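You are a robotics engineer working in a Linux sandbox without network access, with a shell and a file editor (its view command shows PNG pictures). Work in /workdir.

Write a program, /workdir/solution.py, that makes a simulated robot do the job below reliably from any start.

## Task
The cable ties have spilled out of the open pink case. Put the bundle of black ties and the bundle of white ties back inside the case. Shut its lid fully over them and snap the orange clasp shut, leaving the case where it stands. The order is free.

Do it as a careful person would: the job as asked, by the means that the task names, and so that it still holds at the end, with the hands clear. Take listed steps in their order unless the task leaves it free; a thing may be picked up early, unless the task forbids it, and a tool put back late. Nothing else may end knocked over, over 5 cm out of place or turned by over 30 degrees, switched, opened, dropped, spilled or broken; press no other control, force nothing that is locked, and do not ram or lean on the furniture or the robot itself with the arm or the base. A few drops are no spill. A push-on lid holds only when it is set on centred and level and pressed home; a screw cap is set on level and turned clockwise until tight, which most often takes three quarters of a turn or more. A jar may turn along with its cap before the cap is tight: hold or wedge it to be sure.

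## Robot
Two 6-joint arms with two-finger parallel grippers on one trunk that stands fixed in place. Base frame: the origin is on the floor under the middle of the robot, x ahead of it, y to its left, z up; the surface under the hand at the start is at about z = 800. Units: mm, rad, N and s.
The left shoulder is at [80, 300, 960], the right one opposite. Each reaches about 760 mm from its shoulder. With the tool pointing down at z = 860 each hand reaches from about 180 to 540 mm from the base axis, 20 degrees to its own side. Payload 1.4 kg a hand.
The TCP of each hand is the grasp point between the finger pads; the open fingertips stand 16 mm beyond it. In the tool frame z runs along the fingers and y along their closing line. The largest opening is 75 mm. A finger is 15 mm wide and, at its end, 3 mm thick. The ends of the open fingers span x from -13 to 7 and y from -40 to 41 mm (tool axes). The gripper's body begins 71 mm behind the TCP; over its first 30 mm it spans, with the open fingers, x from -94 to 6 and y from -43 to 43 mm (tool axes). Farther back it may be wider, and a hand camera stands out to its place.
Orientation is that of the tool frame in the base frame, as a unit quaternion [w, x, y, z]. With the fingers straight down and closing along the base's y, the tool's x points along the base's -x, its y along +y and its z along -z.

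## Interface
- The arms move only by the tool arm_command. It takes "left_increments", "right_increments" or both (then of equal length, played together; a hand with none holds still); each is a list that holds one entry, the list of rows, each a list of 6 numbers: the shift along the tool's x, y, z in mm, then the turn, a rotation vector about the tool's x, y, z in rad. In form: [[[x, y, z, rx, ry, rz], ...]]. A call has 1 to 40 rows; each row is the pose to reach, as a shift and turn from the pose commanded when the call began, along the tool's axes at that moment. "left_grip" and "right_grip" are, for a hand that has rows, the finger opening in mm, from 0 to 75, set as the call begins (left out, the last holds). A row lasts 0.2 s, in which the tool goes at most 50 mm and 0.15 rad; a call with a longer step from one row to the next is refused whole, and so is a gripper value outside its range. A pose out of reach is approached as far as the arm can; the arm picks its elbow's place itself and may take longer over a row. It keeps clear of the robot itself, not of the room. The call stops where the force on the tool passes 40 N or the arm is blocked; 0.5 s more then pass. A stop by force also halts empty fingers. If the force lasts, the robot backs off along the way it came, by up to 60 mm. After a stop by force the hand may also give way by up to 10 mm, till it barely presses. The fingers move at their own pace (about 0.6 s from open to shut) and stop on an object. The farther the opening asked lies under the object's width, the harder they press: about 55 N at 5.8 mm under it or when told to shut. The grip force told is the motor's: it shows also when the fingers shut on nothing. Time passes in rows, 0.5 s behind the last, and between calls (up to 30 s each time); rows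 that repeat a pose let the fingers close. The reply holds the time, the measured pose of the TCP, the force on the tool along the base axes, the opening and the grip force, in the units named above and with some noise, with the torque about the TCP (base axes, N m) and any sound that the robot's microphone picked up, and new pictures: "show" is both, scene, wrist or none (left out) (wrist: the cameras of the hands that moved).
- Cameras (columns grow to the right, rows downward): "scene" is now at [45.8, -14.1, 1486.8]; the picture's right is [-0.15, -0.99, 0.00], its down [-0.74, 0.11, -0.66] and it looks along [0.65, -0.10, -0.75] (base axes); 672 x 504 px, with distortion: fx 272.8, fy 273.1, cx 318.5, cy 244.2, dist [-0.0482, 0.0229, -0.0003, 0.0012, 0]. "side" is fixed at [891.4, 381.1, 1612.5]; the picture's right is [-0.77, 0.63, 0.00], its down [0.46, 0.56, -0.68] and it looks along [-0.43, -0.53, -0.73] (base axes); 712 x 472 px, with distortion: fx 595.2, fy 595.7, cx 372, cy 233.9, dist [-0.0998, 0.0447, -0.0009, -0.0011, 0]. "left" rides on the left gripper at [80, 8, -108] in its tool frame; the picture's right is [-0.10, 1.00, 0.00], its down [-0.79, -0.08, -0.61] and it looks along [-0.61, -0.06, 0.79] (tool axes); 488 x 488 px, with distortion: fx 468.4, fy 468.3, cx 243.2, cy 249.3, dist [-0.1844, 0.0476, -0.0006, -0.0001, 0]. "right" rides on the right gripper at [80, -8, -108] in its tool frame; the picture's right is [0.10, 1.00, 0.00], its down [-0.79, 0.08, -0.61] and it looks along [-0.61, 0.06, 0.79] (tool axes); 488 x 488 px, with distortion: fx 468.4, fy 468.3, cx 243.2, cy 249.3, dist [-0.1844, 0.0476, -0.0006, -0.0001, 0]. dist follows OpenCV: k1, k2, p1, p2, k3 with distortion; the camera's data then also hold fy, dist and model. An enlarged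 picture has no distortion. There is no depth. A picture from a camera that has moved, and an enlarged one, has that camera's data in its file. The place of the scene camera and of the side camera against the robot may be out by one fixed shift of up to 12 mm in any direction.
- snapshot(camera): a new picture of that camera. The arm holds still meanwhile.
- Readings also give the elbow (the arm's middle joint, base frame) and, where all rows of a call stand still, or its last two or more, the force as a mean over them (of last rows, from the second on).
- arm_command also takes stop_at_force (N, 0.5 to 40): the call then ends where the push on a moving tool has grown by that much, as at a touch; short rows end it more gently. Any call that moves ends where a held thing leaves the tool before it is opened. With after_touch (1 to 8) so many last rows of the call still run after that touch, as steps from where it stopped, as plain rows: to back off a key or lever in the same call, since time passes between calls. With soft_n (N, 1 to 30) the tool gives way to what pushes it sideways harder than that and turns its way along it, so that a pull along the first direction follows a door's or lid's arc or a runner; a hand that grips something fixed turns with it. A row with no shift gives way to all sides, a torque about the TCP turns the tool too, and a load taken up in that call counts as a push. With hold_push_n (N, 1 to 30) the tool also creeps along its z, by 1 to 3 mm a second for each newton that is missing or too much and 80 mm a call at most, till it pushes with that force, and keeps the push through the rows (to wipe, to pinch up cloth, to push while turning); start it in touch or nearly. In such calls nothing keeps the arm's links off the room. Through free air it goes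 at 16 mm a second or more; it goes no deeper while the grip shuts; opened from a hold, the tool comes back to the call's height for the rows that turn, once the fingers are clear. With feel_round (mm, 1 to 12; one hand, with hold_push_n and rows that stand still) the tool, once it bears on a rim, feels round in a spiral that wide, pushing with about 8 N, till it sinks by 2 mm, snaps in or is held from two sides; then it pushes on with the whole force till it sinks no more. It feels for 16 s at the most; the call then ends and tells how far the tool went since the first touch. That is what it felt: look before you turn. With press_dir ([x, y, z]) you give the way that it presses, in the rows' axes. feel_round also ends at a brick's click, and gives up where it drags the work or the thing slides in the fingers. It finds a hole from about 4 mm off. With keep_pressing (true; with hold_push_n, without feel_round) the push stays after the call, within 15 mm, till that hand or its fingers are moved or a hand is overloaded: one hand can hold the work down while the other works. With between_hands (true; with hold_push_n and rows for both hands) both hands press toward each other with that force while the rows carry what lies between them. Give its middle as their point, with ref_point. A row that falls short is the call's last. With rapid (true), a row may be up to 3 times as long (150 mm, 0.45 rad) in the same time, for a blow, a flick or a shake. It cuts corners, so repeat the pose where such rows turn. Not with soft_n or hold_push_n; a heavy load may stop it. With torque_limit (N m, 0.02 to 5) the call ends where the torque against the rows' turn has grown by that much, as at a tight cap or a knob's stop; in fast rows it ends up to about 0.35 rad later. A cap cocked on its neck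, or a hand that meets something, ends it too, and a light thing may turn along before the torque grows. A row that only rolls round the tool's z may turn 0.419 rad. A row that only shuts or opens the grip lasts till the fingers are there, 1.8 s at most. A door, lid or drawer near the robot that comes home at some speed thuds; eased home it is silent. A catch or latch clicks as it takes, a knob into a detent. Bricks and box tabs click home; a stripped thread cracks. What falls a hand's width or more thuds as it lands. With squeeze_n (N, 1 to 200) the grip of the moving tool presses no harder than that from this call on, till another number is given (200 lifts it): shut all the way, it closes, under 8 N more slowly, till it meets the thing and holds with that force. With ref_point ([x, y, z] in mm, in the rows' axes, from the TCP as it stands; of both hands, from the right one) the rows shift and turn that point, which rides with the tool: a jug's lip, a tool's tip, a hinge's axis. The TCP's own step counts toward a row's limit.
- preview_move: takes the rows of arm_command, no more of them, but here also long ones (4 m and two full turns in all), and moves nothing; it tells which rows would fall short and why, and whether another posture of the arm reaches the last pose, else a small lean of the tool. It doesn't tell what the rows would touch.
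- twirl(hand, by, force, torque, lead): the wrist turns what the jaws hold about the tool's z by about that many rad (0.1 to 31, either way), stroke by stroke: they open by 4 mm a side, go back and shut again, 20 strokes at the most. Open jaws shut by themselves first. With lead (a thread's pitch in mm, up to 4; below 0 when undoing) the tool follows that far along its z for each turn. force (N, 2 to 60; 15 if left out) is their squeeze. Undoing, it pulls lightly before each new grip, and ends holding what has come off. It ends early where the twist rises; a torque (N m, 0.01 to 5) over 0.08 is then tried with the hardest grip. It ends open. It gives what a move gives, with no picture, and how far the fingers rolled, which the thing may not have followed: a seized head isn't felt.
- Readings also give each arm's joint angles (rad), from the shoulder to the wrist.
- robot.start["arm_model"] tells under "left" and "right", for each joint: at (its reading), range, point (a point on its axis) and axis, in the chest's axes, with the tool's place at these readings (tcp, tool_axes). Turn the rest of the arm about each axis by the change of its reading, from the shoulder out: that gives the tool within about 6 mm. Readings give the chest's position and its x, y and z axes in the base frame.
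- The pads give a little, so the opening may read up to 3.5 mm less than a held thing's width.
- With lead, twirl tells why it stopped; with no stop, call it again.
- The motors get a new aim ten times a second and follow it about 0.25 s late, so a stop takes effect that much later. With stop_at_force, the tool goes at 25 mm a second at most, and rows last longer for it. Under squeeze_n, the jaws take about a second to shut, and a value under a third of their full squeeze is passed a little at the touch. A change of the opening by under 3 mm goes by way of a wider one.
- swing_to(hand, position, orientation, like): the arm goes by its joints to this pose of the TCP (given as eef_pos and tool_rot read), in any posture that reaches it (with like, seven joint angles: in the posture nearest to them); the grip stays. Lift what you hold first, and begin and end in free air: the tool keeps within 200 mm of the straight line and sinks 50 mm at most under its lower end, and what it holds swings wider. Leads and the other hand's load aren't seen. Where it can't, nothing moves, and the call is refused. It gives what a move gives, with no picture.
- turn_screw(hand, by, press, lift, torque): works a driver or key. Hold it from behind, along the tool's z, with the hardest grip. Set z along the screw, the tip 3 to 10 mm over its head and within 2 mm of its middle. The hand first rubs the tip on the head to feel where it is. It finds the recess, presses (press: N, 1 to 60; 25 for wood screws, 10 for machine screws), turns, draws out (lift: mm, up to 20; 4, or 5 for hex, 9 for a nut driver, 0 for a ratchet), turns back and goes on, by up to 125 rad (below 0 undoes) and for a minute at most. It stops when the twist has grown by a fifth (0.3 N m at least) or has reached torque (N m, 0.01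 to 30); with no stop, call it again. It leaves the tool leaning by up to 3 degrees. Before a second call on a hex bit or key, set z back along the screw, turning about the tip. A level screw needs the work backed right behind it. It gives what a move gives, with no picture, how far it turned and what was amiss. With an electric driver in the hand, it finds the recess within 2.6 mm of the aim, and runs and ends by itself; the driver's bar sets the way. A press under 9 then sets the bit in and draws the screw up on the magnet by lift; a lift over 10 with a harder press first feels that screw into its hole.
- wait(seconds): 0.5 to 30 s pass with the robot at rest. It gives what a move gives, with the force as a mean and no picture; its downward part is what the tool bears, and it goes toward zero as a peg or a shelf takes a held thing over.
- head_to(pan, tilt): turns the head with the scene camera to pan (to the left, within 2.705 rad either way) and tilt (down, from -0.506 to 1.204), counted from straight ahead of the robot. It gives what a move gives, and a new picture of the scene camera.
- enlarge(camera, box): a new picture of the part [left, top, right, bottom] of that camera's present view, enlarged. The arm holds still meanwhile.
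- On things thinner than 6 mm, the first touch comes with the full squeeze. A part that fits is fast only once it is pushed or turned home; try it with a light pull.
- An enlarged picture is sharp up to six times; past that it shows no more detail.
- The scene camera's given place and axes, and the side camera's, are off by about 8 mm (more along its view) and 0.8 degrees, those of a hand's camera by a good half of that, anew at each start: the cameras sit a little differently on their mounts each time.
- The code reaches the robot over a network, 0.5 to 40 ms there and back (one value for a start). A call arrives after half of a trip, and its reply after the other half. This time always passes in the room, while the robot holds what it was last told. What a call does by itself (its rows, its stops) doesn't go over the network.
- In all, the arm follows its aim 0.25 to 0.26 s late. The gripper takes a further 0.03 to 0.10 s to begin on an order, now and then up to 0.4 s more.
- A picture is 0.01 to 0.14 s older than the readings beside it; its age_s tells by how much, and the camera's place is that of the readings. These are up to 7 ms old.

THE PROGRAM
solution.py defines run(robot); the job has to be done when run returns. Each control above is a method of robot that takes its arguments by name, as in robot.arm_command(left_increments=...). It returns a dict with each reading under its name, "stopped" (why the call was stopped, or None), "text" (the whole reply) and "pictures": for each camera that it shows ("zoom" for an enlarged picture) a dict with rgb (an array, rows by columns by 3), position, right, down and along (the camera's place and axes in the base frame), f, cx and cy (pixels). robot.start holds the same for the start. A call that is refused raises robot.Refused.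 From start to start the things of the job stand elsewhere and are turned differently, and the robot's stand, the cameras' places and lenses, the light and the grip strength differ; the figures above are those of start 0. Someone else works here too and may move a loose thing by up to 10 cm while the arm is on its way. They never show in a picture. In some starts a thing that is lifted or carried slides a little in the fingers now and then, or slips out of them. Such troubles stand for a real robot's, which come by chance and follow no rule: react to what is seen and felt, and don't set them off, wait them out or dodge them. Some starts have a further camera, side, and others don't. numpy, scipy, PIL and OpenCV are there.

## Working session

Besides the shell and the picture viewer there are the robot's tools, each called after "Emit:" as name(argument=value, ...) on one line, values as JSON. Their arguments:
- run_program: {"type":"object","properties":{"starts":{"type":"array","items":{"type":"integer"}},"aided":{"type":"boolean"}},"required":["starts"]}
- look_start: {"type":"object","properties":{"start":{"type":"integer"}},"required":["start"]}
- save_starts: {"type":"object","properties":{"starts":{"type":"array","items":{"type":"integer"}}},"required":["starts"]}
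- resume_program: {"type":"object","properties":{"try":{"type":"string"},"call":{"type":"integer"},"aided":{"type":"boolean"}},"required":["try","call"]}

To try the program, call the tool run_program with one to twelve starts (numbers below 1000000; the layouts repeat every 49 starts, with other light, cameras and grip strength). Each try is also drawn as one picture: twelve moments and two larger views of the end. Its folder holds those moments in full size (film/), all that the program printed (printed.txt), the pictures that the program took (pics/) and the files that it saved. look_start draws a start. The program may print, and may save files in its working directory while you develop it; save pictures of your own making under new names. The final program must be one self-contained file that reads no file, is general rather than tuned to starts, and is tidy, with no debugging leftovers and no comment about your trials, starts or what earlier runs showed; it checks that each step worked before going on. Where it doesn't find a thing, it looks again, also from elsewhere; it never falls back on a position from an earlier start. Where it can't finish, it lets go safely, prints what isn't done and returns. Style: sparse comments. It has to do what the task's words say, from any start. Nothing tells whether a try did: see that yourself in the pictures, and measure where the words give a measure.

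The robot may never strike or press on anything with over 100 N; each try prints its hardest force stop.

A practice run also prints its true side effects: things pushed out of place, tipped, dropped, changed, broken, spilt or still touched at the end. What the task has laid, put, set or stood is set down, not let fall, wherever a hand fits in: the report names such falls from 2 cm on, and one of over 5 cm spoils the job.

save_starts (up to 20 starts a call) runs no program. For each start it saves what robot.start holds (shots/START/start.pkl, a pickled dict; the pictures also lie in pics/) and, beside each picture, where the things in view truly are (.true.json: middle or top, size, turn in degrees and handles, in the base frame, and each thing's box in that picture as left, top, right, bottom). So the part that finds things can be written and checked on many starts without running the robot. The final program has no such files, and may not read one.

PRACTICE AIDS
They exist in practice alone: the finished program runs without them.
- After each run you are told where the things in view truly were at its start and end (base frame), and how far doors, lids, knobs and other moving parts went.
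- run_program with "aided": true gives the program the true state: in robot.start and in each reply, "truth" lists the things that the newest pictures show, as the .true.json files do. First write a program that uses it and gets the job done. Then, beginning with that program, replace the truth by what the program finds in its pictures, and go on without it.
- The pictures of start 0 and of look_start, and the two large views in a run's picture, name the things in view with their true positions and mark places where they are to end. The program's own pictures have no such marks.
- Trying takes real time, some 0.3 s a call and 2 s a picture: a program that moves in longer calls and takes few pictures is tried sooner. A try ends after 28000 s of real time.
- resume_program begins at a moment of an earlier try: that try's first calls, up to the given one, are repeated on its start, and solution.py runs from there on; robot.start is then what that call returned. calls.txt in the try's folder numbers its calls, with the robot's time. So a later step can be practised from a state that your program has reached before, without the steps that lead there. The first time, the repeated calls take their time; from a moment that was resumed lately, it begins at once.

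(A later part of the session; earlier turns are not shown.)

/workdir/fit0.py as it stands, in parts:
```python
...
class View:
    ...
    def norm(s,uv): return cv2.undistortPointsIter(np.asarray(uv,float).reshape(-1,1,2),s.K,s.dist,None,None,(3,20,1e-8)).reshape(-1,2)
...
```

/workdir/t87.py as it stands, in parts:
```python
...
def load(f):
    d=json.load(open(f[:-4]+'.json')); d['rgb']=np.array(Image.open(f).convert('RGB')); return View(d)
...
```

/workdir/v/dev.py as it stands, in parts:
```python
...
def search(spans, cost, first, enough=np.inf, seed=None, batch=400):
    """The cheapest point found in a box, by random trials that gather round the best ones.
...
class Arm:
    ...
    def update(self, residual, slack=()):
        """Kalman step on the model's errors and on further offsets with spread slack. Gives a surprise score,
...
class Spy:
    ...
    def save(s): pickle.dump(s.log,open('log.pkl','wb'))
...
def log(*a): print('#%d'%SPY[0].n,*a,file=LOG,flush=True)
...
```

View /workdir/runs/052_start1001/film.png

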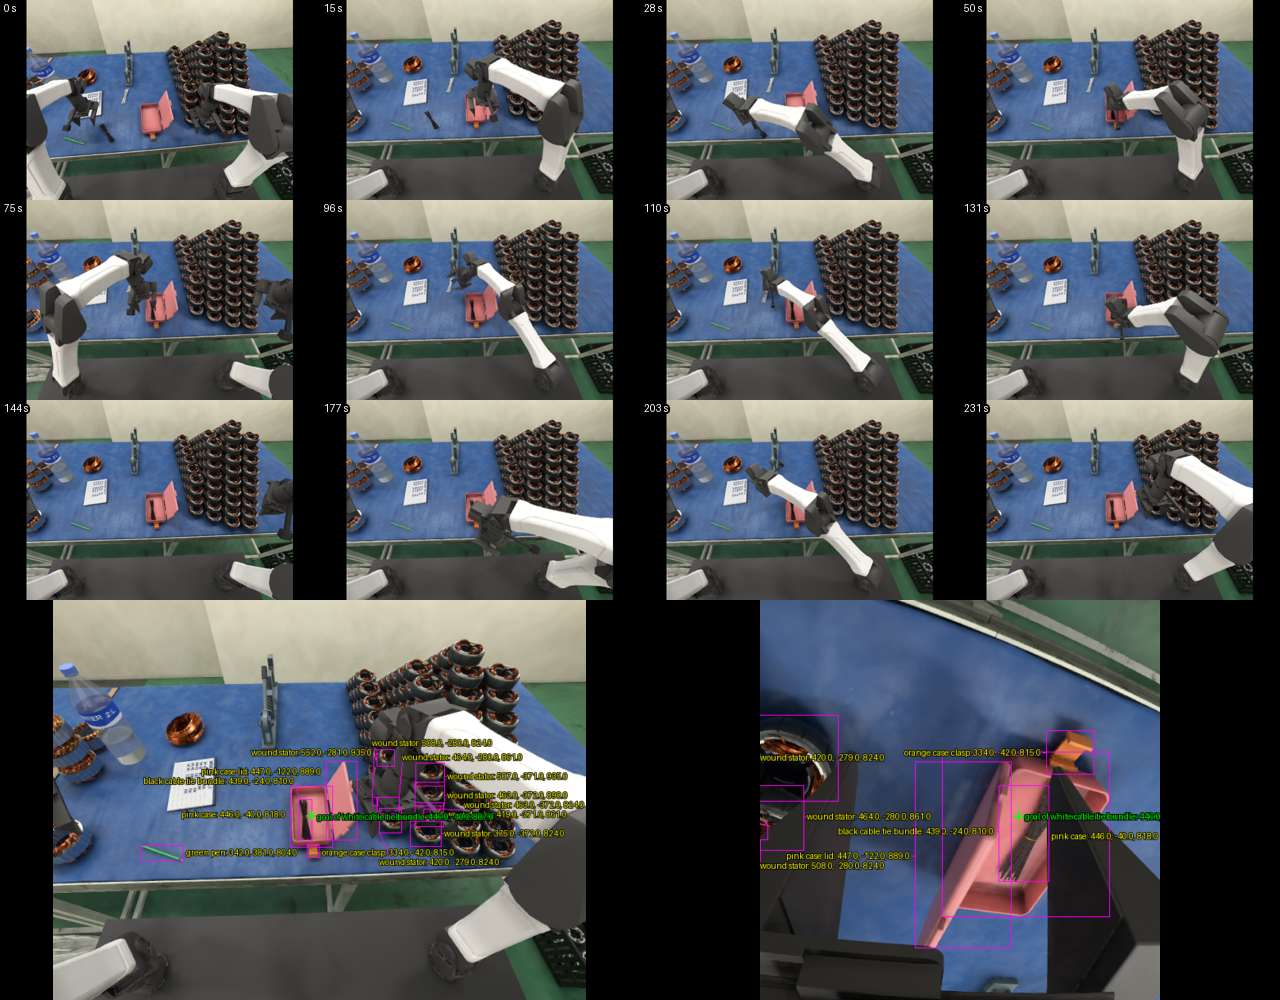

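```bash
cd /workdir && cat > t95.py <<'E'
# slips and moves by someone, over all logged runs
import sys,glob,pickle,numpy as np
np.set_printoptions(suppress=True,linewidth=200,precision=0)
N=0
for d in sorted(glob.glob('runs/0[2-9]*_start*/log.pkl')):
    try: L=pickle.load(open(d,'rb'))
    except Exception: continue
    if not isinstance(L,list) or len(L[0])!=3: continue
    N+=1; prev={}; po=L[0][2]
    for i,(n,kw,o) in enumerate(L):
        T={t['name']:t for t in o.get('truth',[])}
        side='left' if 'left_increments' in kw else 'right'
        for k in('black cable tie bundle','white cable tie bundle','pink case'):
            if k in T and k in prev:
                a,b=np.array(prev[k]['centre']),np.array(T[k]['centre'])
                if 'held thing' in (o.get('stopped') or '') and k!='pink case' and np.linalg.norm(a-b)>15:
                    print(d[5:-8],i,'SLIP',k[:5],a,b,'tcp',np.array(o[side+'_eef_pos']),o['stopped'][:18],'rows',len(kw[side+'_increments'][0]))
                elif abs(a[2]-b[2])<2 and a[2]<820 and np.linalg.norm(a-b)>25 and n=='arm_command' and o[side+'_finger_gap']>30:
                    print(d[5:-8],i,'MOVE',k[:5],a,b-a,'yaw',prev[k]['yaw'],T[k]['yaw']-prev[k]['yaw'],'dist before %d after %d'%(np.linalg.norm(np.array(po[side+'_eef_pos'])-a),np.linalg.norm(np.array(o[side+'_eef_pos'])-a)),'gap %d'%o[side+'_finger_gap'],'t %d'%o['time_s'])
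        prev.update(T)
        if 'left_eef_pos' in o: po=o
print(N)
E
python3 t95.py
```

```text
030_start1 14 MOVE black [377. 193. 806.] [-31. -72.   0.] yaw -59.0 -9.0 dist before 120 after 74 gap 51 t 41
032_start19 43 MOVE white [688.  -9. 806.] [25.  3.  0.] yaw 180.0 0.0 dist before 184 after 122 gap 45 t 136
032_start19 44 MOVE white [713.  -6. 806.] [46.  5.  0.] yaw 180.0 0.0 dist before 142 after 105 gap 45 t 137
033_start1 14 MOVE black [377. 193. 806.] [ 51. -51.   0.] yaw -59.0 -1.0 dist before 119 after 75 gap 45 t 38
033_start1 90 MOVE black [526. -16. 818.] [-30.  19.   0.] yaw -138.0 -3.0 dist before 95 after 140 gap 35 t 231
033_start38 14 MOVE black [374. 176. 806.] [43. 90.  0.] yaw 36.0 -4.0 dist before 123 after 78 gap 46 t 38
033_start46 39 MOVE white [530.  24. 806.] [57. 26.  0.] yaw 22.0 -3.0 dist before 117 after 67 gap 45 t 89
034_start15 14 MOVE black [318.  52. 806.] [58. 20.  0.] yaw -71.0 0.0 dist before 110 after 75 gap 46 t 46
034_start31 44 SLIP white [562. 190. 845.] [519. 104. 813.] tcp [ 544.  138. 1038.] stopped in row 7 ( rows 23
034_start35 14 MOVE black [375.  19. 806.] [27. 44.  0.] yaw -179.0 0.0 dist before 115 after 70 gap 46 t 39
034_start35 15 MOVE black [402.  63. 806.] [22. 36.  0.] yaw -179.0 0.0 dist before 86 after 55 gap 46 t 41
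037_start16 47 MOVE white [631. 236. 806.] [ 89. -43.   0.] yaw 41.0 4.0 dist before 115 after 81 gap 46 t 123
037_start6 38 MOVE white [620.   9. 806.] [  7. -81.   0.] yaw -19.0 11.0 dist before 88 after 41 gap 45 t 109
038_start17 14 MOVE black [405.  91. 806.] [  2. -77.   0.] yaw -166.0 1.0 dist before 115 after 75 gap 46 t 54
038_start45 14 MOVE black [372. -16. 806.] [-58.  -9.   0.] yaw -77.0 0.0 dist before 114 after 71 gap 46 t 42
042_start11 15 MOVE black [394. 136. 806.] [ -6. -98.   0.] yaw 37.0 0.0 dist before 70 after 26 gap 46 t 37
042_start21 47 MOVE white [646. 122. 806.] [-18. -50.   0.] yaw 171.0 -6.0 dist before 131 after 73 gap 46 t 121
043_start27 37 MOVE white [603.   8. 806.] [-31.  69.   0.] yaw 36.0 -11.0 dist before 66 after 28 gap 46 t 100
043_start35 39 MOVE white [610.  66. 806.] [-31.  47.   0.] yaw -180.0 1.0 dist before 135 after 76 gap 46 t 97
043_start46 14 MOVE black [372.  24. 806.] [ -1. -28.   0.] yaw 43.0 1.0 dist before 119 after 75 gap 46 t 44
043_start46 15 MOVE black [371.  -4. 806.] [ -2. -63.   0.] yaw 44.0 1.0 dist before 76 after 29 gap 46 t 46
043_start5 14 MOVE black [423. 109. 806.] [-94. -10.   0.] yaw 158.0 1.0 dist before 119 after 76 gap 46 t 49
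047_start64 14 MOVE black [318.  52. 806.] [  5. -51.   0.] yaw -71.0 -2.0 dist before 108 after 71 gap 46 t 34
047_start84 15 MOVE black [375.  19. 806.] [35. 91.  0.] yaw -179.0 0.0 dist before 67 after 22 gap 46 t 31
049_start106 14 MOVE black [302.  59. 806.] [ 50. -59.   0.] yaw 74.0 -4.0 dist before 108 after 76 gap 45 t 30
052_start1000 14 MOVE black [360.  64. 806.] [-11. -65.   0.] yaw 5.0 1.0 dist before 120 after 72 gap 46 t 42
052_start1001 45 MOVE white [646. 122. 806.] [-79.  26.   0.] yaw 171.0 0.0 dist before 148 after 114 gap 45 t 104
052_start1001 67 SLIP white [361. -60. 872.] [-90. 480. 126.] tcp [388. -48. 888.] stopped in row 1 ( rows 16
115
```

```bash
cd /workdir && sed -n 1,175p plan.py
```

```text
import numpy as np
from world import *

TIP = np.array([2.3, 0.0, 16.0])
LENS, GAZE = np.array([80.0, 0.0, -108.0]), unit([-0.61, 0, 0.79])
FINGER_EDGES = np.array([[(x, 2.7 * s, 16), (root, 6.5 * s, -5)] for x, root in ((-3, -21.9), (7.7, 7.7)) for s in (-1, 1)])
BUNDLE_POINTS = block((-66, -33, 0, 33, 66), (-9, 9), (0,))
OPEN, PICK_GAP, DROP_GAP = 75, 46, 36
CLASP_END = (108.1, 0, 47.3)
MIDWAY = np.array([430.0, 0.0, TABLE + 6])
LEVERS = np.array([450, 450, 350, 200, 150, 100])


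def apply(R, v):
    return (R @ np.asarray(v, float)[..., None])[..., 0]


def flipped(R):
    return np.swapaxes(R, -1, -2)


def along(p, way, distances):
    return p[..., None, :] + np.array(distances)[:, None] * way[..., None, :]


def backward(R):
    return unit(UP - R[..., 2])


def aimed(arm, p, tilt, swing, roll):
    """Tool axes tilted away from the arm's shoulder, swung to the side and rolled."""
    d = p - arm.model.base
    return turn(2, np.arctan2(d[..., 1], d[..., 0])) @ turn(1, -tilt) @ turn(0, swing) @ DOWN_TOOL @ turn(2, roll)


def apart(R, other):
    return np.arccos(np.clip(((R * other).sum((-1, -2)) - 1) / 2, -1, 1))


def plan_look(world, arm, points, hint=None, distance=240, margin=0):
    """A pose from which the hand's camera has the points in open view, turned much like hint."""
    middle = points.mean(0)
    hint = aimed(arm, middle, 0.3, 0, 0) if hint is None else hint
    gap = OPEN if arm.held is None else arm.gap
    hand = hand_balls(arm.side, gap)[:-3] - [*LENS, 0]

    def pose(x):
        R = aimed(arm, middle, *x.T[:3])
        return middle - apply(R, LENS + x[:, 3:4] * unit(GAZE + np.c_[x[:, 4:], 0 * x[:, 0]])), R

    def cost(x):
        p, R = pose(x)
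        sight = points - (p + R @ LENS)[:, None]
        line = points[:, None] - np.linspace(0.06, 0.9, 16)[:, None] * sight[:, :, None]
        body, lid, _ = case_distances(world.case, line)
        blocked = np.minimum(body + 4, lid).min(-1) < 3
        if world.other is not None:
            blocked |= world.from_other(line).min(-1) < 0
        rays = unit(sight @ R)
        blocked |= (np.linalg.norm(np.cross(rays[:, :, None], hand[:, :3]), axis=-1) < hand[:, 3] + 5).any(-1)
        blocked |= rays @ GAZE < 0.9
        return (strain(world.shortfall(arm, p[:, None], R[:, None], gap) + 12 + margin) + 40 * blocked.mean(-1)
                + 4 * apart(R, hint) + np.abs(x[:, 3:] - [distance, 0, 0]) @ [0.04, 14, 14]
                + 30 * np.maximum((R @ GAZE)[:, 2] + 0.8, 0))

    x, c = search([(-0.4, 1.1), (-0.7, 0.7), (-1.9, 1.9), (185, 420), (-0.3, 0.25), (-0.25, 0.25)], cost, 700, 25)
    return [v[0] for v in pose(x[None])], c


def plan_way(world, arm, goal, gap):
    """Joint vectors that lead round everything to goal. Only near its ends may the way be as tight as they are."""
    ends = np.array([arm.aim, goal])
    tight = world.crowding(arm, ends, gap)

    def excess(q):
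        away = np.linalg.norm((q[..., None, :] - ends) * LEVERS, axis=-1)
        return np.maximum(world.crowding(arm, q, gap) - np.maximum((tight + 2 - 0.2 * away).max(-1), -30), 0)

    def corners(x):
        x = x.reshape(-1, 2, 5)
        vias = ends + x[..., 4:] * (ends[::-1] - ends) + np.pad(x[..., :4], ((0, 0), (0, 0), (0, 2)))
        low = np.maximum(arm.model.low + 0.1, [-9, -9, 0.3, -9, -9, -9])
        return np.insert(np.clip(vias, low, arm.model.high - 0.1), [0, 2], ends, axis=1)

    def cost(x):
        way = corners(x)
        legs = np.diff(way, axis=1)
        lengths = np.linalg.norm(legs * LEVERS, axis=-1)
        q = way[:, :3, None] + np.linspace(0.125, 1, 8)[:, None] * legs[:, :, None]
        return ((1 + (excess(q) ** 2).mean(-1) / 15) * lengths).sum(1)

    if not excess(np.linspace(arm.aim, goal, 40)).any():
        return [goal]
    spans = [(-0.4, 0.4), (-0.8, 0.2), (-0.6, 0.9), (-0.7, 0.7), (0, 0.5)]
    return corners(search(2 * spans, cost, 150, seed=2 * [0, -0.2, 0, 0, 0], batch=80)[0])[0, 1:]


GRASPS = [(-56, 56), (-1, 1), (-0.25, 0.25), (-0.45, 0.45), (-6, 6), (0, 1)]
LAYS = [(-14, 14), (-32, 32), (0, 20), (-0.3, 0.3), (-0.15, 0.15), (-0.95, 0.95), (0, 1)]


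def grasp(bundle, x):
    """Tool pose on a bundle, and the bundle's middle and axes in the tool once it is gripped."""
    offset, tilt, lean, skew, aside, flip = x.T[:6]
    A = bundle.R @ turn(2, skew)
    R = A @ turn(0, lean) @ turn(1, tilt) @ turn(2, np.pi * (flip > 0.5)) @ DOWN_TOOL
    spot, normal = bundle.p + apply(bundle.R, np.stack([offset, aside, 0 * aside], -1)), bundle.R[..., 2]
    p = spot + (np.abs(apply(flipped(R), normal)) @ [5.4, PICK_GAP / 2, 0] - 5)[..., None] * normal - R @ TIP
    return p, R, apply(flipped(R), spot - offset[..., None] * A[..., 0] - p), flipped(R) @ A


def grasp_cost(world, arm, colour, x, bundle=None):
    p, R, middle, axes = grasp(bundle or world.bundles[colour], x)
    held = middle[:, None, None] + BUNDLE_POINTS[::2, :1] * axes[:, None, None, :, 0]
    lack = world.shortfall(arm, along(p, backward(R), [0, 13, 32, 60]), R[:, None], PICK_GAP, held=held, skip=colour)
    at_end = np.maximum(np.abs(x[:, :4]) @ [1, 0, 0, 15] - 48, 0)
    return strain(lack + 3) + np.abs(x[:, :5]) @ [0.06, 3, 18, 8, 0.6] + 0.6 * at_end, middle, axes


def lay(case, middle, axes, x):
    """Tool pose that holds a bundle just over the floor of the case."""
    ahead, across, height, yaw, pitch, roll, flip = x.T
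    R = turn(2, case.yaw + yaw + np.pi * (flip > 0.5)) @ turn(1, pitch) @ turn(0, roll) @ flipped(axes)
    rise = 12.5 + height + 12 * np.abs(np.sin(roll)) + 66 * np.abs(pitch)
    return case.world(np.stack([ahead, across, rise], -1)) - apply(R, middle), R


def lay_cost(world, arm, colour, middle, axes, x):
    p, R = lay(world.case, middle, axes, x)
    held = np.broadcast_to((middle[..., None, :] + BUNDLE_POINTS @ flipped(axes))[..., None, :, :], (len(x), 1, 10, 3))
    lack = world.shortfall(arm, along(p, UP, [0, 22, 55]), R[:, None], DROP_GAP, held=held, skip=colour)
    return strain(lack) + np.abs(x[:, :6]) @ [0.15, 0, 0.4, 4, 25, 4] + 0.12 * np.abs(np.abs(x[:, 1]) - 21)


def plan_carry(world, arm, colour, seed=None):
    def cost(x):
        c, middle, axes = grasp_cost(world, arm, colour, x)
        return c + lay_cost(world, arm, colour, middle, axes, x[:, 6:])

    return search(GRASPS + LAYS, cost, 2000 if seed is None else 300, 11, seed)


def remoteness(world, middles):
    hemmed = np.maximum(70 - world.clearance(along(middles, UP, [30, 80, 130])).min(1), 0)
    return 0.2 * hemmed + 0.1 * np.linalg.norm(middles - MIDWAY, axis=1)


def moved_to(x):
    return Bundle(MIDWAY + x[..., 6:8] @ np.eye(2, 3), x[..., 8])


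def plan_move(world, arm, colour, seed=None):
    """A grasp, and a free place on the table to set the bundle down for a better one."""
    others = [b.points() for c, b in world.bundles.items() if c != colour]

    def cost(x):
        new = moved_to(x)
        points = new.p[:, None] + BUNDLE_POINTS @ flipped(new.R)
        near = np.min([world.clearance(points), *[np.linalg.norm(points - p, axis=-1) for b in others for p in b]], (0, 2))
        return (grasp_cost(world, arm, colour, x)[0] + 0.3 * grasp_cost(world, arm, colour, x, new)[0]
                + np.maximum(35 - near, 0) + 0.5 * remoteness(world, new.p))

    return search(GRASPS + [(-100, 120), (-180, 180), (-3.2, 3.2)], cost, 2000 if seed is None else 300, 15, seed)


def drag(arm, bundle, x):
    """Poses that hook the closed fingers over a bundle and draw it along. Also gives, for steps on the way, the
    bundle's middle, its yaw, and its angle to the pull."""
    offset, heading, length, tilt, swing, roll = x.T
    spot = bundle.p + offset[..., None] * bundle.R[:, 0]
    home = (MIDWAY - bundle.p)[:2]
    heading = heading + np.arctan2(home[1], home[0])
    way = turn(2, heading)[..., 0]
    steps = length[..., None] * np.array([0, 0.33, 0.67, 1])
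    # The dragged point leads and the rest swings in behind it like a trailer.
```

```bash
cd /workdir && cat > t96.py <<'E'
# pictures taken while a bundle is held
import sys,glob,pickle,numpy as np,cv2
from PIL import Image
ims=[]
for d in sys.argv[1:]:
    L=pickle.load(open(f'runs/{d}/log.pkl','rb'))
    for i,(n,kw,o) in enumerate(L):
        if n=='snapshot' and kw['camera']!='scene' and 7<L[i-1][2][kw['camera']+'_finger_gap']<34:
            im=cv2.resize(o['pictures'][kw['camera']]['rgb'],(330,330),interpolation=cv2.INTER_AREA); cv2.putText(im,f'{d[9:]} {i}',(4,14),0,0.5,(255,255,0),1); ims.append(im)
ims=ims[:16]; ims+=[0*ims[0]]*(-len(ims)%4)
Image.fromarray(np.vstack([np.hstack(ims[i:i+4]) for i in range(0,len(ims),4)])).save('v/pic.png')
E
python3 t96.py 052_start1001 052_start1013 052_start1017 052_start1003
```

```text
(no output)
```

View /workdir/v/pic.png

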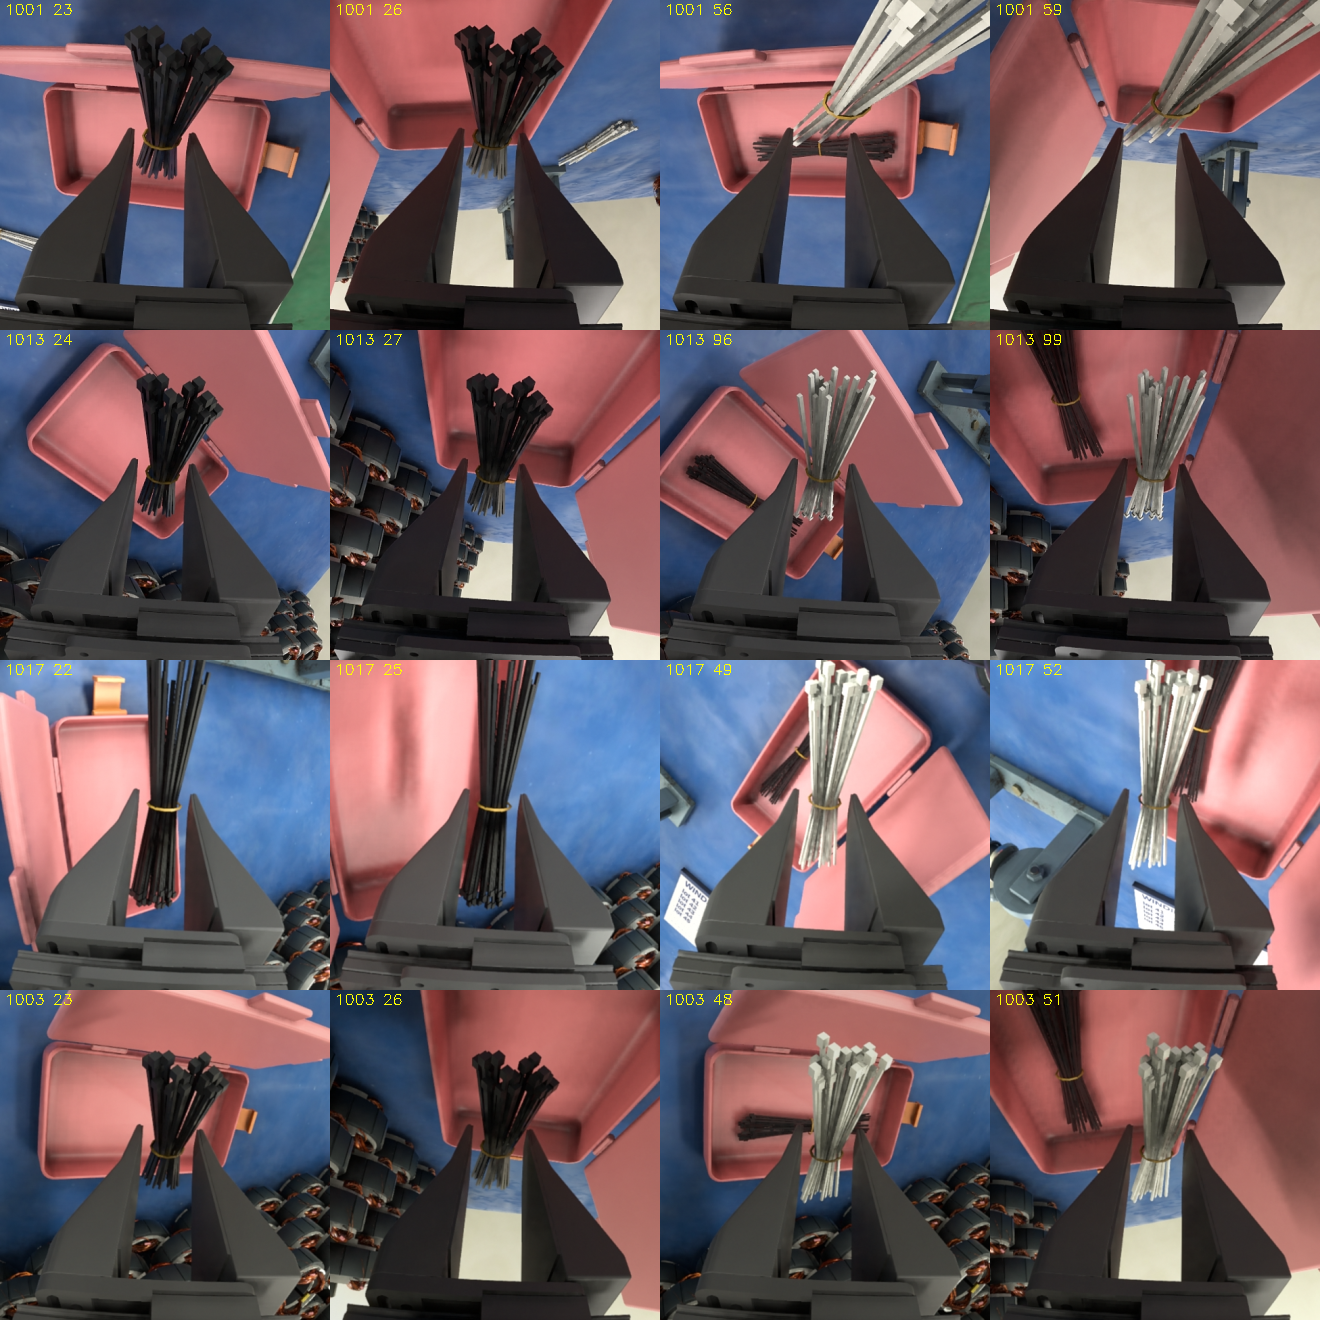

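```bash
cd /workdir && grep -h "INHAND" runs/03[3-9]_*/log.txt runs/04*_*/log.txt runs/052*/log.txt -H | grep " lay " | python3 -c "
import sys,re,numpy as np
R=[]
for l in sys.stdin:
    m=re.search(r'INHAND \[(.*?)\] yaw (-?\d+)',l)
    if m:
        v=[float(x) for x in m.group(1).split()]+[int(m.group(2))]; R.append(v)
        if abs(v[0])>11 or abs(v[1])>8 or abs(v[2])>8: print(l.split(':')[0][5:-8],l.split(':')[1][:5],v)
R=np.array(R); print(len(R)); print(np.percentile(R,[1,5,50,95,99],axis=0))
"; sed -n 175,322p plan.py
```

```text
033_start15 #21 l [14.0, -13.0, -0.0, 1]
033_start15 #48 l [10.0, -15.0, -1.0, 2]
033_start22 #22 l [5.0, 10.0, 3.0, -1]
033_start31 #22 l [10.0, -8.0, 18.0, -1]
033_start31 #46 l [-20.0, 3.0, -19.0, -1]
033_start35 #21 l [4.0, 12.0, 6.0, 0]
033_start35 #43 l [-4.0, -9.0, -3.0, 1]
033_start40 #69 l [1.0, 9.0, 1.0, 0]
033_start46 #22 l [5.0, 13.0, 5.0, 0]
033_start46 #46 l [62.0, 10.0, 6.0, -2]
033_start46 #72 l [2.0, 14.0, 8.0, 0]
033_start48 #23 l [-12.0, -7.0, -2.0, 0]
033_start48 #113  [9.0, 11.0, 2.0, 0]
033_start5 #58 l [-11.0, -3.0, -13.0, 0]
034_start15 #38 l [11.0, -14.0, 1.0, 1]
034_start15 #65 l [5.0, -13.0, 2.0, 1]
034_start31 #23 l [9.0, -11.0, 17.0, -2]
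034_start35 #37 l [-3.0, -9.0, 0.0, 0]
034_start35 #63 l [-2.0, -9.0, -3.0, 0]
034_start48 #23 l [-12.0, -3.0, -4.0, 0]
034_start48 #56 l [-1.0, 12.0, -5.0, 14]
034_start5 #59 l [-9.0, -5.0, -11.0, 6]
037_start10 #22 l [-0.0, -4.0, 11.0, -1]
037_start11 #24 l [4.0, 18.0, 8.0, 0]
037_start11 #58 l [-4.0, -14.0, 7.0, 2]
037_start16 #23 l [10.0, 14.0, 4.0, 0]
037_start16 #74 l [10.0, -19.0, -2.0, 0]
037_start6 #22 l [7.0, 12.0, 1.0, 0]
037_start6 #72 l [2.0, -1.0, -15.0, 0]
037_start7 #23 l [-13.0, 0.0, -7.0, 0]
037_start7 #53 l [3.0, -13.0, 4.0, 0]
038_start21 #24 l [1.0, -11.0, 3.0, -1]
038_start21 #58 l [-13.0, -2.0, 10.0, -8]
038_start27 #22 l [7.0, -12.0, 4.0, 0]
038_start27 #46 l [-18.0, 14.0, -2.0, 0]
038_start37 #23 l [-17.0, 6.0, -8.0, 0]
038_start37 #50 l [24.0, -14.0, 2.0, 2]
038_start41 #24 l [15.0, -2.0, -3.0, 1]
038_start41 #51 l [-0.0, 15.0, -6.0, 2]
038_start45 #67 l [-6.0, -9.0, -2.0, 1]
038_start60 #26 l [4.0, 14.0, 7.0, 0]
038_start60 #60 l [-6.0, -8.0, 13.0, 1]
042_start0 #26 l [9.0, 9.0, 1.0, -1]
042_start0 #49 l [-7.0, -9.0, 2.0, -1]
042_start11 #36 l [18.0, 4.0, 14.0, 0]
042_start11 #69 l [-0.0, -17.0, 16.0, 1]
042_start21 #24 l [3.0, -11.0, 3.0, 0]
042_start21 #76 l [-11.0, 12.0, 2.0, -3]
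042_start23 #24 l [8.0, 11.0, -0.0, -1]
042_start23 #54 l [9.0, 11.0, 2.0, 0]
042_start27 #26 l [-7.0, -13.0, 4.0, 0]
042_start27 #50 l [-8.0, 15.0, -3.0, 1]
042_start31 #25 l [13.0, -9.0, 21.0, -2]
042_start31 #53 l [1.0, -13.0, 22.0, -4]
042_start44 #23 l [10.0, 5.0, 9.0, 0]
042_start67 #26 l [4.0, 9.0, 4.0, 0]
042_start67 #52 l [-3.0, -10.0, 5.0, -1]
043_start15 #38 l [16.0, -11.0, 2.0, 1]
043_start15 #65 l [9.0, -12.0, 0.0, 1]
043_start15 #73 l [4.0, -14.0, 1.0, 1]
043_start15 #81 l [5.0, -14.0, -2.0, 1]
043_start15 #111  [6.0, -16.0, 4.0, 2]
043_start15 #119  [3.0, -14.0, -2.0, 1]
043_start15 #127  [5.0, -15.0, 2.0, 2]
043_start23 #26 l [14.0, 10.0, 2.0, -1]
043_start23 #51 l [12.0, 13.0, 2.0, 0]
043_start27 #22 l [3.0, -14.0, 1.0, -1]
043_start27 #61 l [-22.0, 4.0, -9.0, 0]
043_start35 #22 l [7.0, 9.0, 5.0, 0]
043_start43 #26 l [-13.0, -1.0, -10.0, -2]
043_start43 #72 l [-19.0, 6.0, 17.0, 0]
043_start44 #24 l [12.0, 7.0, 5.0, 0]
043_start46 #36 l [-4.0, -12.0, 5.0, 0]
043_start46 #62 l [-2.0, 13.0, 4.0, 0]
043_start5 #71 l [-9.0, -3.0, -11.0, 0]
047_start54 #54 l [13.0, 6.0, -9.0, 0]
047_start64 #22 l [-44.0, -8.0, -7.0, 0]
047_start64 #52 l [-7.0, -9.0, -1.0, 0]
047_start64 #77 l [1.0, -9.0, -5.0, 1]
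047_start69 #23 l [11.0, -17.0, 4.0, 0]
047_start69 #51 l [14.0, -22.0, 2.0, 6]
047_start69 #58 l [12.0, -21.0, -0.0, 5]
047_start69 #65 l [11.0, -20.0, -1.0, 3]
047_start72 #25 l [15.0, 1.0, 8.0, 1]
047_start82 #24 l [3.0, -7.0, 10.0, -1]
047_start82 #53 l [0.0, -11.0, 9.0, 5]
049_start110 #26 l [-10.0, 15.0, -6.0, -1]
049_start110 #52 l [10.0, -11.0, 7.0, 1]
052_start1001 #56 l [87.0, -6.0, -0.0, -12]
052_start1003 #23 l [13.0, 3.0, 4.0, 0]
052_start1006 #24 l [7.0, 6.0, 13.0, 1]
052_start1006 #53 l [-21.0, -8.0, 13.0, 2]
052_start1019 #22 l [0.0, -0.0, -10.0, 0]
052_start1019 #49 l [1.0, -4.0, 10.0, 0]
186
[[-21.15 -20.15 -13.3   -4.6 ]
 [-12.75 -14.    -8.    -2.  ]
 [  2.    -0.     2.     0.  ]
 [ 13.75  13.    12.5    3.  ]
 [ 29.7   15.    18.45   6.15]]
    # The dragged point leads and the rest swings in behind it like a trailer.
    angle = wrap(bundle.yaw + np.pi * (offset < 0) - heading)[..., None]
    angles = 2 * np.arctan(np.tan(angle / 2) * np.exp(-steps * (np.abs(offset) / (offset ** 2 + 50 ** 2))[..., None]))
    yaws = heading[..., None] + angles
    spots = spot[..., None, :] + steps[..., None] * way[..., None, :]
    middles = spots - np.abs(offset)[..., None, None] * turn(2, yaws)[..., 0]
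    R = aimed(arm, bundle.p, tilt, swing, roll)
    low = 5.4 * np.abs(R[..., 2, 0]) + 2.7 * np.abs(R[..., 2, 1])
    lead = 8 + 10 * np.clip(-dot(R[..., 2], way) / -R[..., 2, 2], 0, 1.4)
    tips = spots - lead[..., None, None] * way[..., None, :] + (low - 4)[..., None, None] * UP
    start = tips[..., :1, :] - 6 * way[..., None, :]
    tips = np.concatenate([start + 50 * backward(R)[..., None, :], start, tips[..., 1:, :]], -2)
    return tips - (R @ TIP)[..., None, :], R, middles, yaws, angles


def plan_drag(world, arm, colour, seed=None):
    def cost(x):
        p, R, middles, yaws, angles = drag(arm, world.bundles[colour], x)
        lack = world.shortfall(arm, p, R[:, None], 0, skip=colour)
        rub = world.clearance(middles[:, 1:, None] + BUNDLE_POINTS @ turn(2, -yaws[:, 1:])).min((1, 2))
        slip = np.maximum(0.75 - np.abs(np.sin(angles)), 0) @ [120, 15, 15, 15]
        return (strain(lack) + 0.8 * np.maximum(10 - rub, 0) + slip + remoteness(world, middles[:, -1])
                + np.abs(x[:, [0, 3, 4]]) @ [0.03, 4, 3])

    return search([(-55, 55), (-2.3, 2.3), (40, 190), (0, 1.05), (-0.6, 0.6), (-1.9, 1.9)], cost, 2000, 20, seed)


def bearing(frame, R, depth):
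    """Sets the fingers against a face that looks along frame's x, depth below its top edge. Gives the TCP's offset
    from that edge, the way off the contact, and how far the fingers lean over the edge and so bear on it instead."""
    A = flipped(frame) @ R
    tips, roots = np.moveaxis(FINGER_EDGES @ flipped(A)[..., None, :, :], -2, 0)
    down = np.concatenate([tips - roots, A[..., None, :, 2]], -2)
    over = np.maximum(np.arctan2(down[..., 0], -down[..., 2]), 0)
    aside = 0.5 * down[..., 1] / np.maximum(np.hypot(down[..., 0], down[..., 2]), np.abs(down[..., 1]))
    offsets = np.asarray(depth)[..., None, None] * np.stack([np.sin(over), aside, -np.cos(over)], -1)[..., :4, :] - tips
    off = turn(1, -over[..., 4])[..., 0]
    first = np.exp(dot(offsets, off[..., None, :]))
    first /= first.sum(-1, keepdims=True)
    return apply(frame, (first[..., None] * offsets).sum(-2)), apply(frame, off), dot(first, over[..., :4])


def lid_sweep(arm, case, x):
    """Poses that come down behind the lid and carry it shut with the closed fingers, and the lid's angles."""
    ahead, depth, tilt, tilt_end, swing, roll = x.T[..., None]
    share = np.r_[1, 1, np.linspace(1, 0, 10)]
    angles = case.lid * share
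    R = aimed(arm, case.p, tilt_end + (tilt - tilt_end) * share, swing, roll)
    axes = case.R @ turn(0, -angles)
    offset, off, _ = bearing(axes[..., [2, 0, 1]] * [1, -1, -1], R, depth)
    p = case.world(Case.HINGE) + axes @ [0, -114.5, 8.6] + ahead[..., None] * case.R[:, 0] + offset
    p[..., :2, :] += 28 * off[..., :2, :]
    p[..., 0, :] += 45 * backward(R[..., 0, :, :])
    return p, R, angles


def plan_lid(world, arm):
    def cost(x):
        p, R, angles = lid_sweep(arm, world.case, x)
        lack = np.maximum(world.shortfall(arm, p[:, :2], R[:, :2], 0),
                          world.shortfall(arm, p[:, 2::3], R[:, 2::3], 0, touch='lid', lid=angles[2::3, None]))
        return (strain(lack) + np.abs(x - [0, 24, 0.1, 0.1, 0, 0]) @ [0, 0.2, 5, 4, 4, 1]
                + 0.15 * np.abs(np.abs(x[:, 0]) - 45))

    return search([(-80, 80), (10, 35), (-0.4, 1.2), (-0.4, 1.1), (-0.8, 0.8), (-1.9, 1.9)], cost, 2000, 12)


def hook(arm, case, x):
    """Poses that get the closed fingers behind the clasp, round its end or one side, and carry it shut.
    Also gives its angles on the way and the fingers' lean."""
    depth, tilt, swing, roll, side, spare = x.T[..., None]
    side = np.round(side)
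    angles = case.clasp * np.r_[1, 1, np.linspace(1, 0, 7), 0]
    frames = case.R @ turn(1, angles) @ turn(0, side * np.pi / 2)
    R = aimed(arm, case.world(Case.PIVOT), tilt, swing, roll)
    offset, off, over = bearing(frames, R, depth)
    edge = CLASP_END - np.stack([0 * side, 12.7 * side, 8 * side ** 2], -1)
    # Fingers that lean far over the clasp meet its lip before its outer edge.
    p = case.on_clasp(edge, angles) + offset + 9.3 * np.maximum(-dot(off, frames[..., 0]), 0)[..., None] * off
    p += np.outer([0, 0, *np.linspace(-3, -7, 7), 0], case.R[:, 0])
    p[..., :2, :] += (spare + depth * np.maximum(-R[..., 2] @ case.R[:, 0], 0))[..., None] * case.R[:, 0]
    p += (side * [-9, -9, *[4] * 7, 0])[..., None] * case.R[:, 1]
    p[..., 0, :] += 40 * backward(R[..., 0, :, :])
    p[..., -1, :] += 8 * off[..., -1, :]
    return p, R, angles, over[..., 0]


def plan_hook(world, arm, slipped=()):
    def cost(x):
        p, R, angles, over = hook(arm, world.case, x)
        some = [1, 3, 5, 8]
        lack = np.maximum(world.shortfall(arm, p[:, :1], R, 0),
                          world.shortfall(arm, p[:, some], R, 0, touch='clasp', clasp=angles[some, None]) - 3)
        low = TABLE + 1.5 - (p[:, 1, 2] + (R[:, 0, 2] @ FINGER_EDGES.reshape(-1, 3).T).min(-1))
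        askew = np.abs(R[:, 0, :, 2] @ world.case.R[:, 1]) * np.maximum(over - 1.2, 0)
        # Fingers that point at the case push with their tips, too near the pivot.
        pointing = np.maximum(-R[:, 0, :, 2] @ world.case.R[:, 0] - 0.25, 0)
        return (strain(lack) + 3 * np.maximum(low, 0) + 8 * np.maximum(over - 0.8, 0) + 160 * np.maximum(over - 1.97, 0)
                + 25 * askew + 7 * pointing + np.abs(x - [12, 0.2, 0, 0, 0, 11]) @ [1.2, 1, 2, 0.3, 0, 0.4]
                + (3 + 100 * np.maximum(over - 1.35, 0)) * (np.abs(x[:, 4]) > 0.5)
                + 3 * (np.round(x[:, 4:5]) == np.round(slipped)).sum(1) ** 2)

    return search([(3, 12), (-0.9, 1.1), (-1.1, 1.1), (-1.9, 1.9), (-1.2, 1.2), (7, 11)], cost, 3000, 10)


def hold(arm, case, x):
    """Poses over and on the shut lid, for the closed fingers to hold the case down."""
    ahead, across, tilt, swing, roll = x.T
    R = aimed(arm, case.p, tilt, swing, roll)
    rise = TIP[2] * R[..., 2, 2] + TIP[0] * R[..., 2, 0] - (R[..., 2, :] @ FINGER_EDGES[:, 0].T).min(-1)
    return along(case.world(np.stack([ahead, across, 44.6 + rise], -1)) - R @ TIP, UP, [45, 0]), R


def plan_hold(world, arm):
    def cost(x):
        p, R = hold(arm, world.case, x)
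        lack = world.shortfall(arm, p, R[:, None], 0, touch='lid')
        return strain(lack) + np.abs(x - [-30, 0, 0, 0, 0]) @ [0.02, 0.08, 3, 3, 0.3]

    return search([(-78, 50), (-38, 38), (-0.5, 1.2), (-0.9, 0.9), (-1.9, 1.9)], cost, 1200)


def shove(arm, case, shift, x):
    """Poses that push the shut case by one end, in line with its middle; the shift they give, and the fingers' lean."""
    across, depth, tilt, swing, roll = x.T
    frame = case.R @ turn(2, np.pi * (shift @ case.R[:, 0] > 0))
    R = aimed(arm, case.p, tilt, swing, roll)
    offset, _, over = bearing(frame, R, depth)
    lever = 96.5 * frame[:, 0] + across[..., None] * frame[:, 1]
    gained = unit(lever) * dot(unit(lever), shift)[..., None]
    p, off = case.p + lever + 44.6 * UP + offset, 10 * frame[:, 0]
    return np.stack([p + off + 40 * backward(R), p + off, p, p + gained, p + gained + off], -2), R, gained, over


def plan_shove(world, arm, shift):
    beyond = World(world.room, world.case.changed([*3 * shift[:2], 0, 0, 0]))

    def cost(x):
        p, R, gained, over = shove(arm, world.case, shift, x)
        lack = np.maximum(world.shortfall(arm, p[:, :3], R[:, None], 0, touch='lid body'),
                          beyond.shortfall(arm, p[:, 3:], R[:, None], 0, touch='lid body'))
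        return (strain(lack) + 0.4 * np.linalg.norm(shift - gained, axis=1) + 3 * over + 40 * np.maximum(over - 0.9, 0)
                + np.abs(x[:, 1:] - [20, 0.1, 0, 0]) @ [0.6, 1, 2, 0.3])

    return search([(-42, 42), (8, 20), (-0.5, 1.1), (-0.9, 0.9), (-1.9, 1.9)], cost, 1200)


def plan_clasp(world, arms, tried=()):
```

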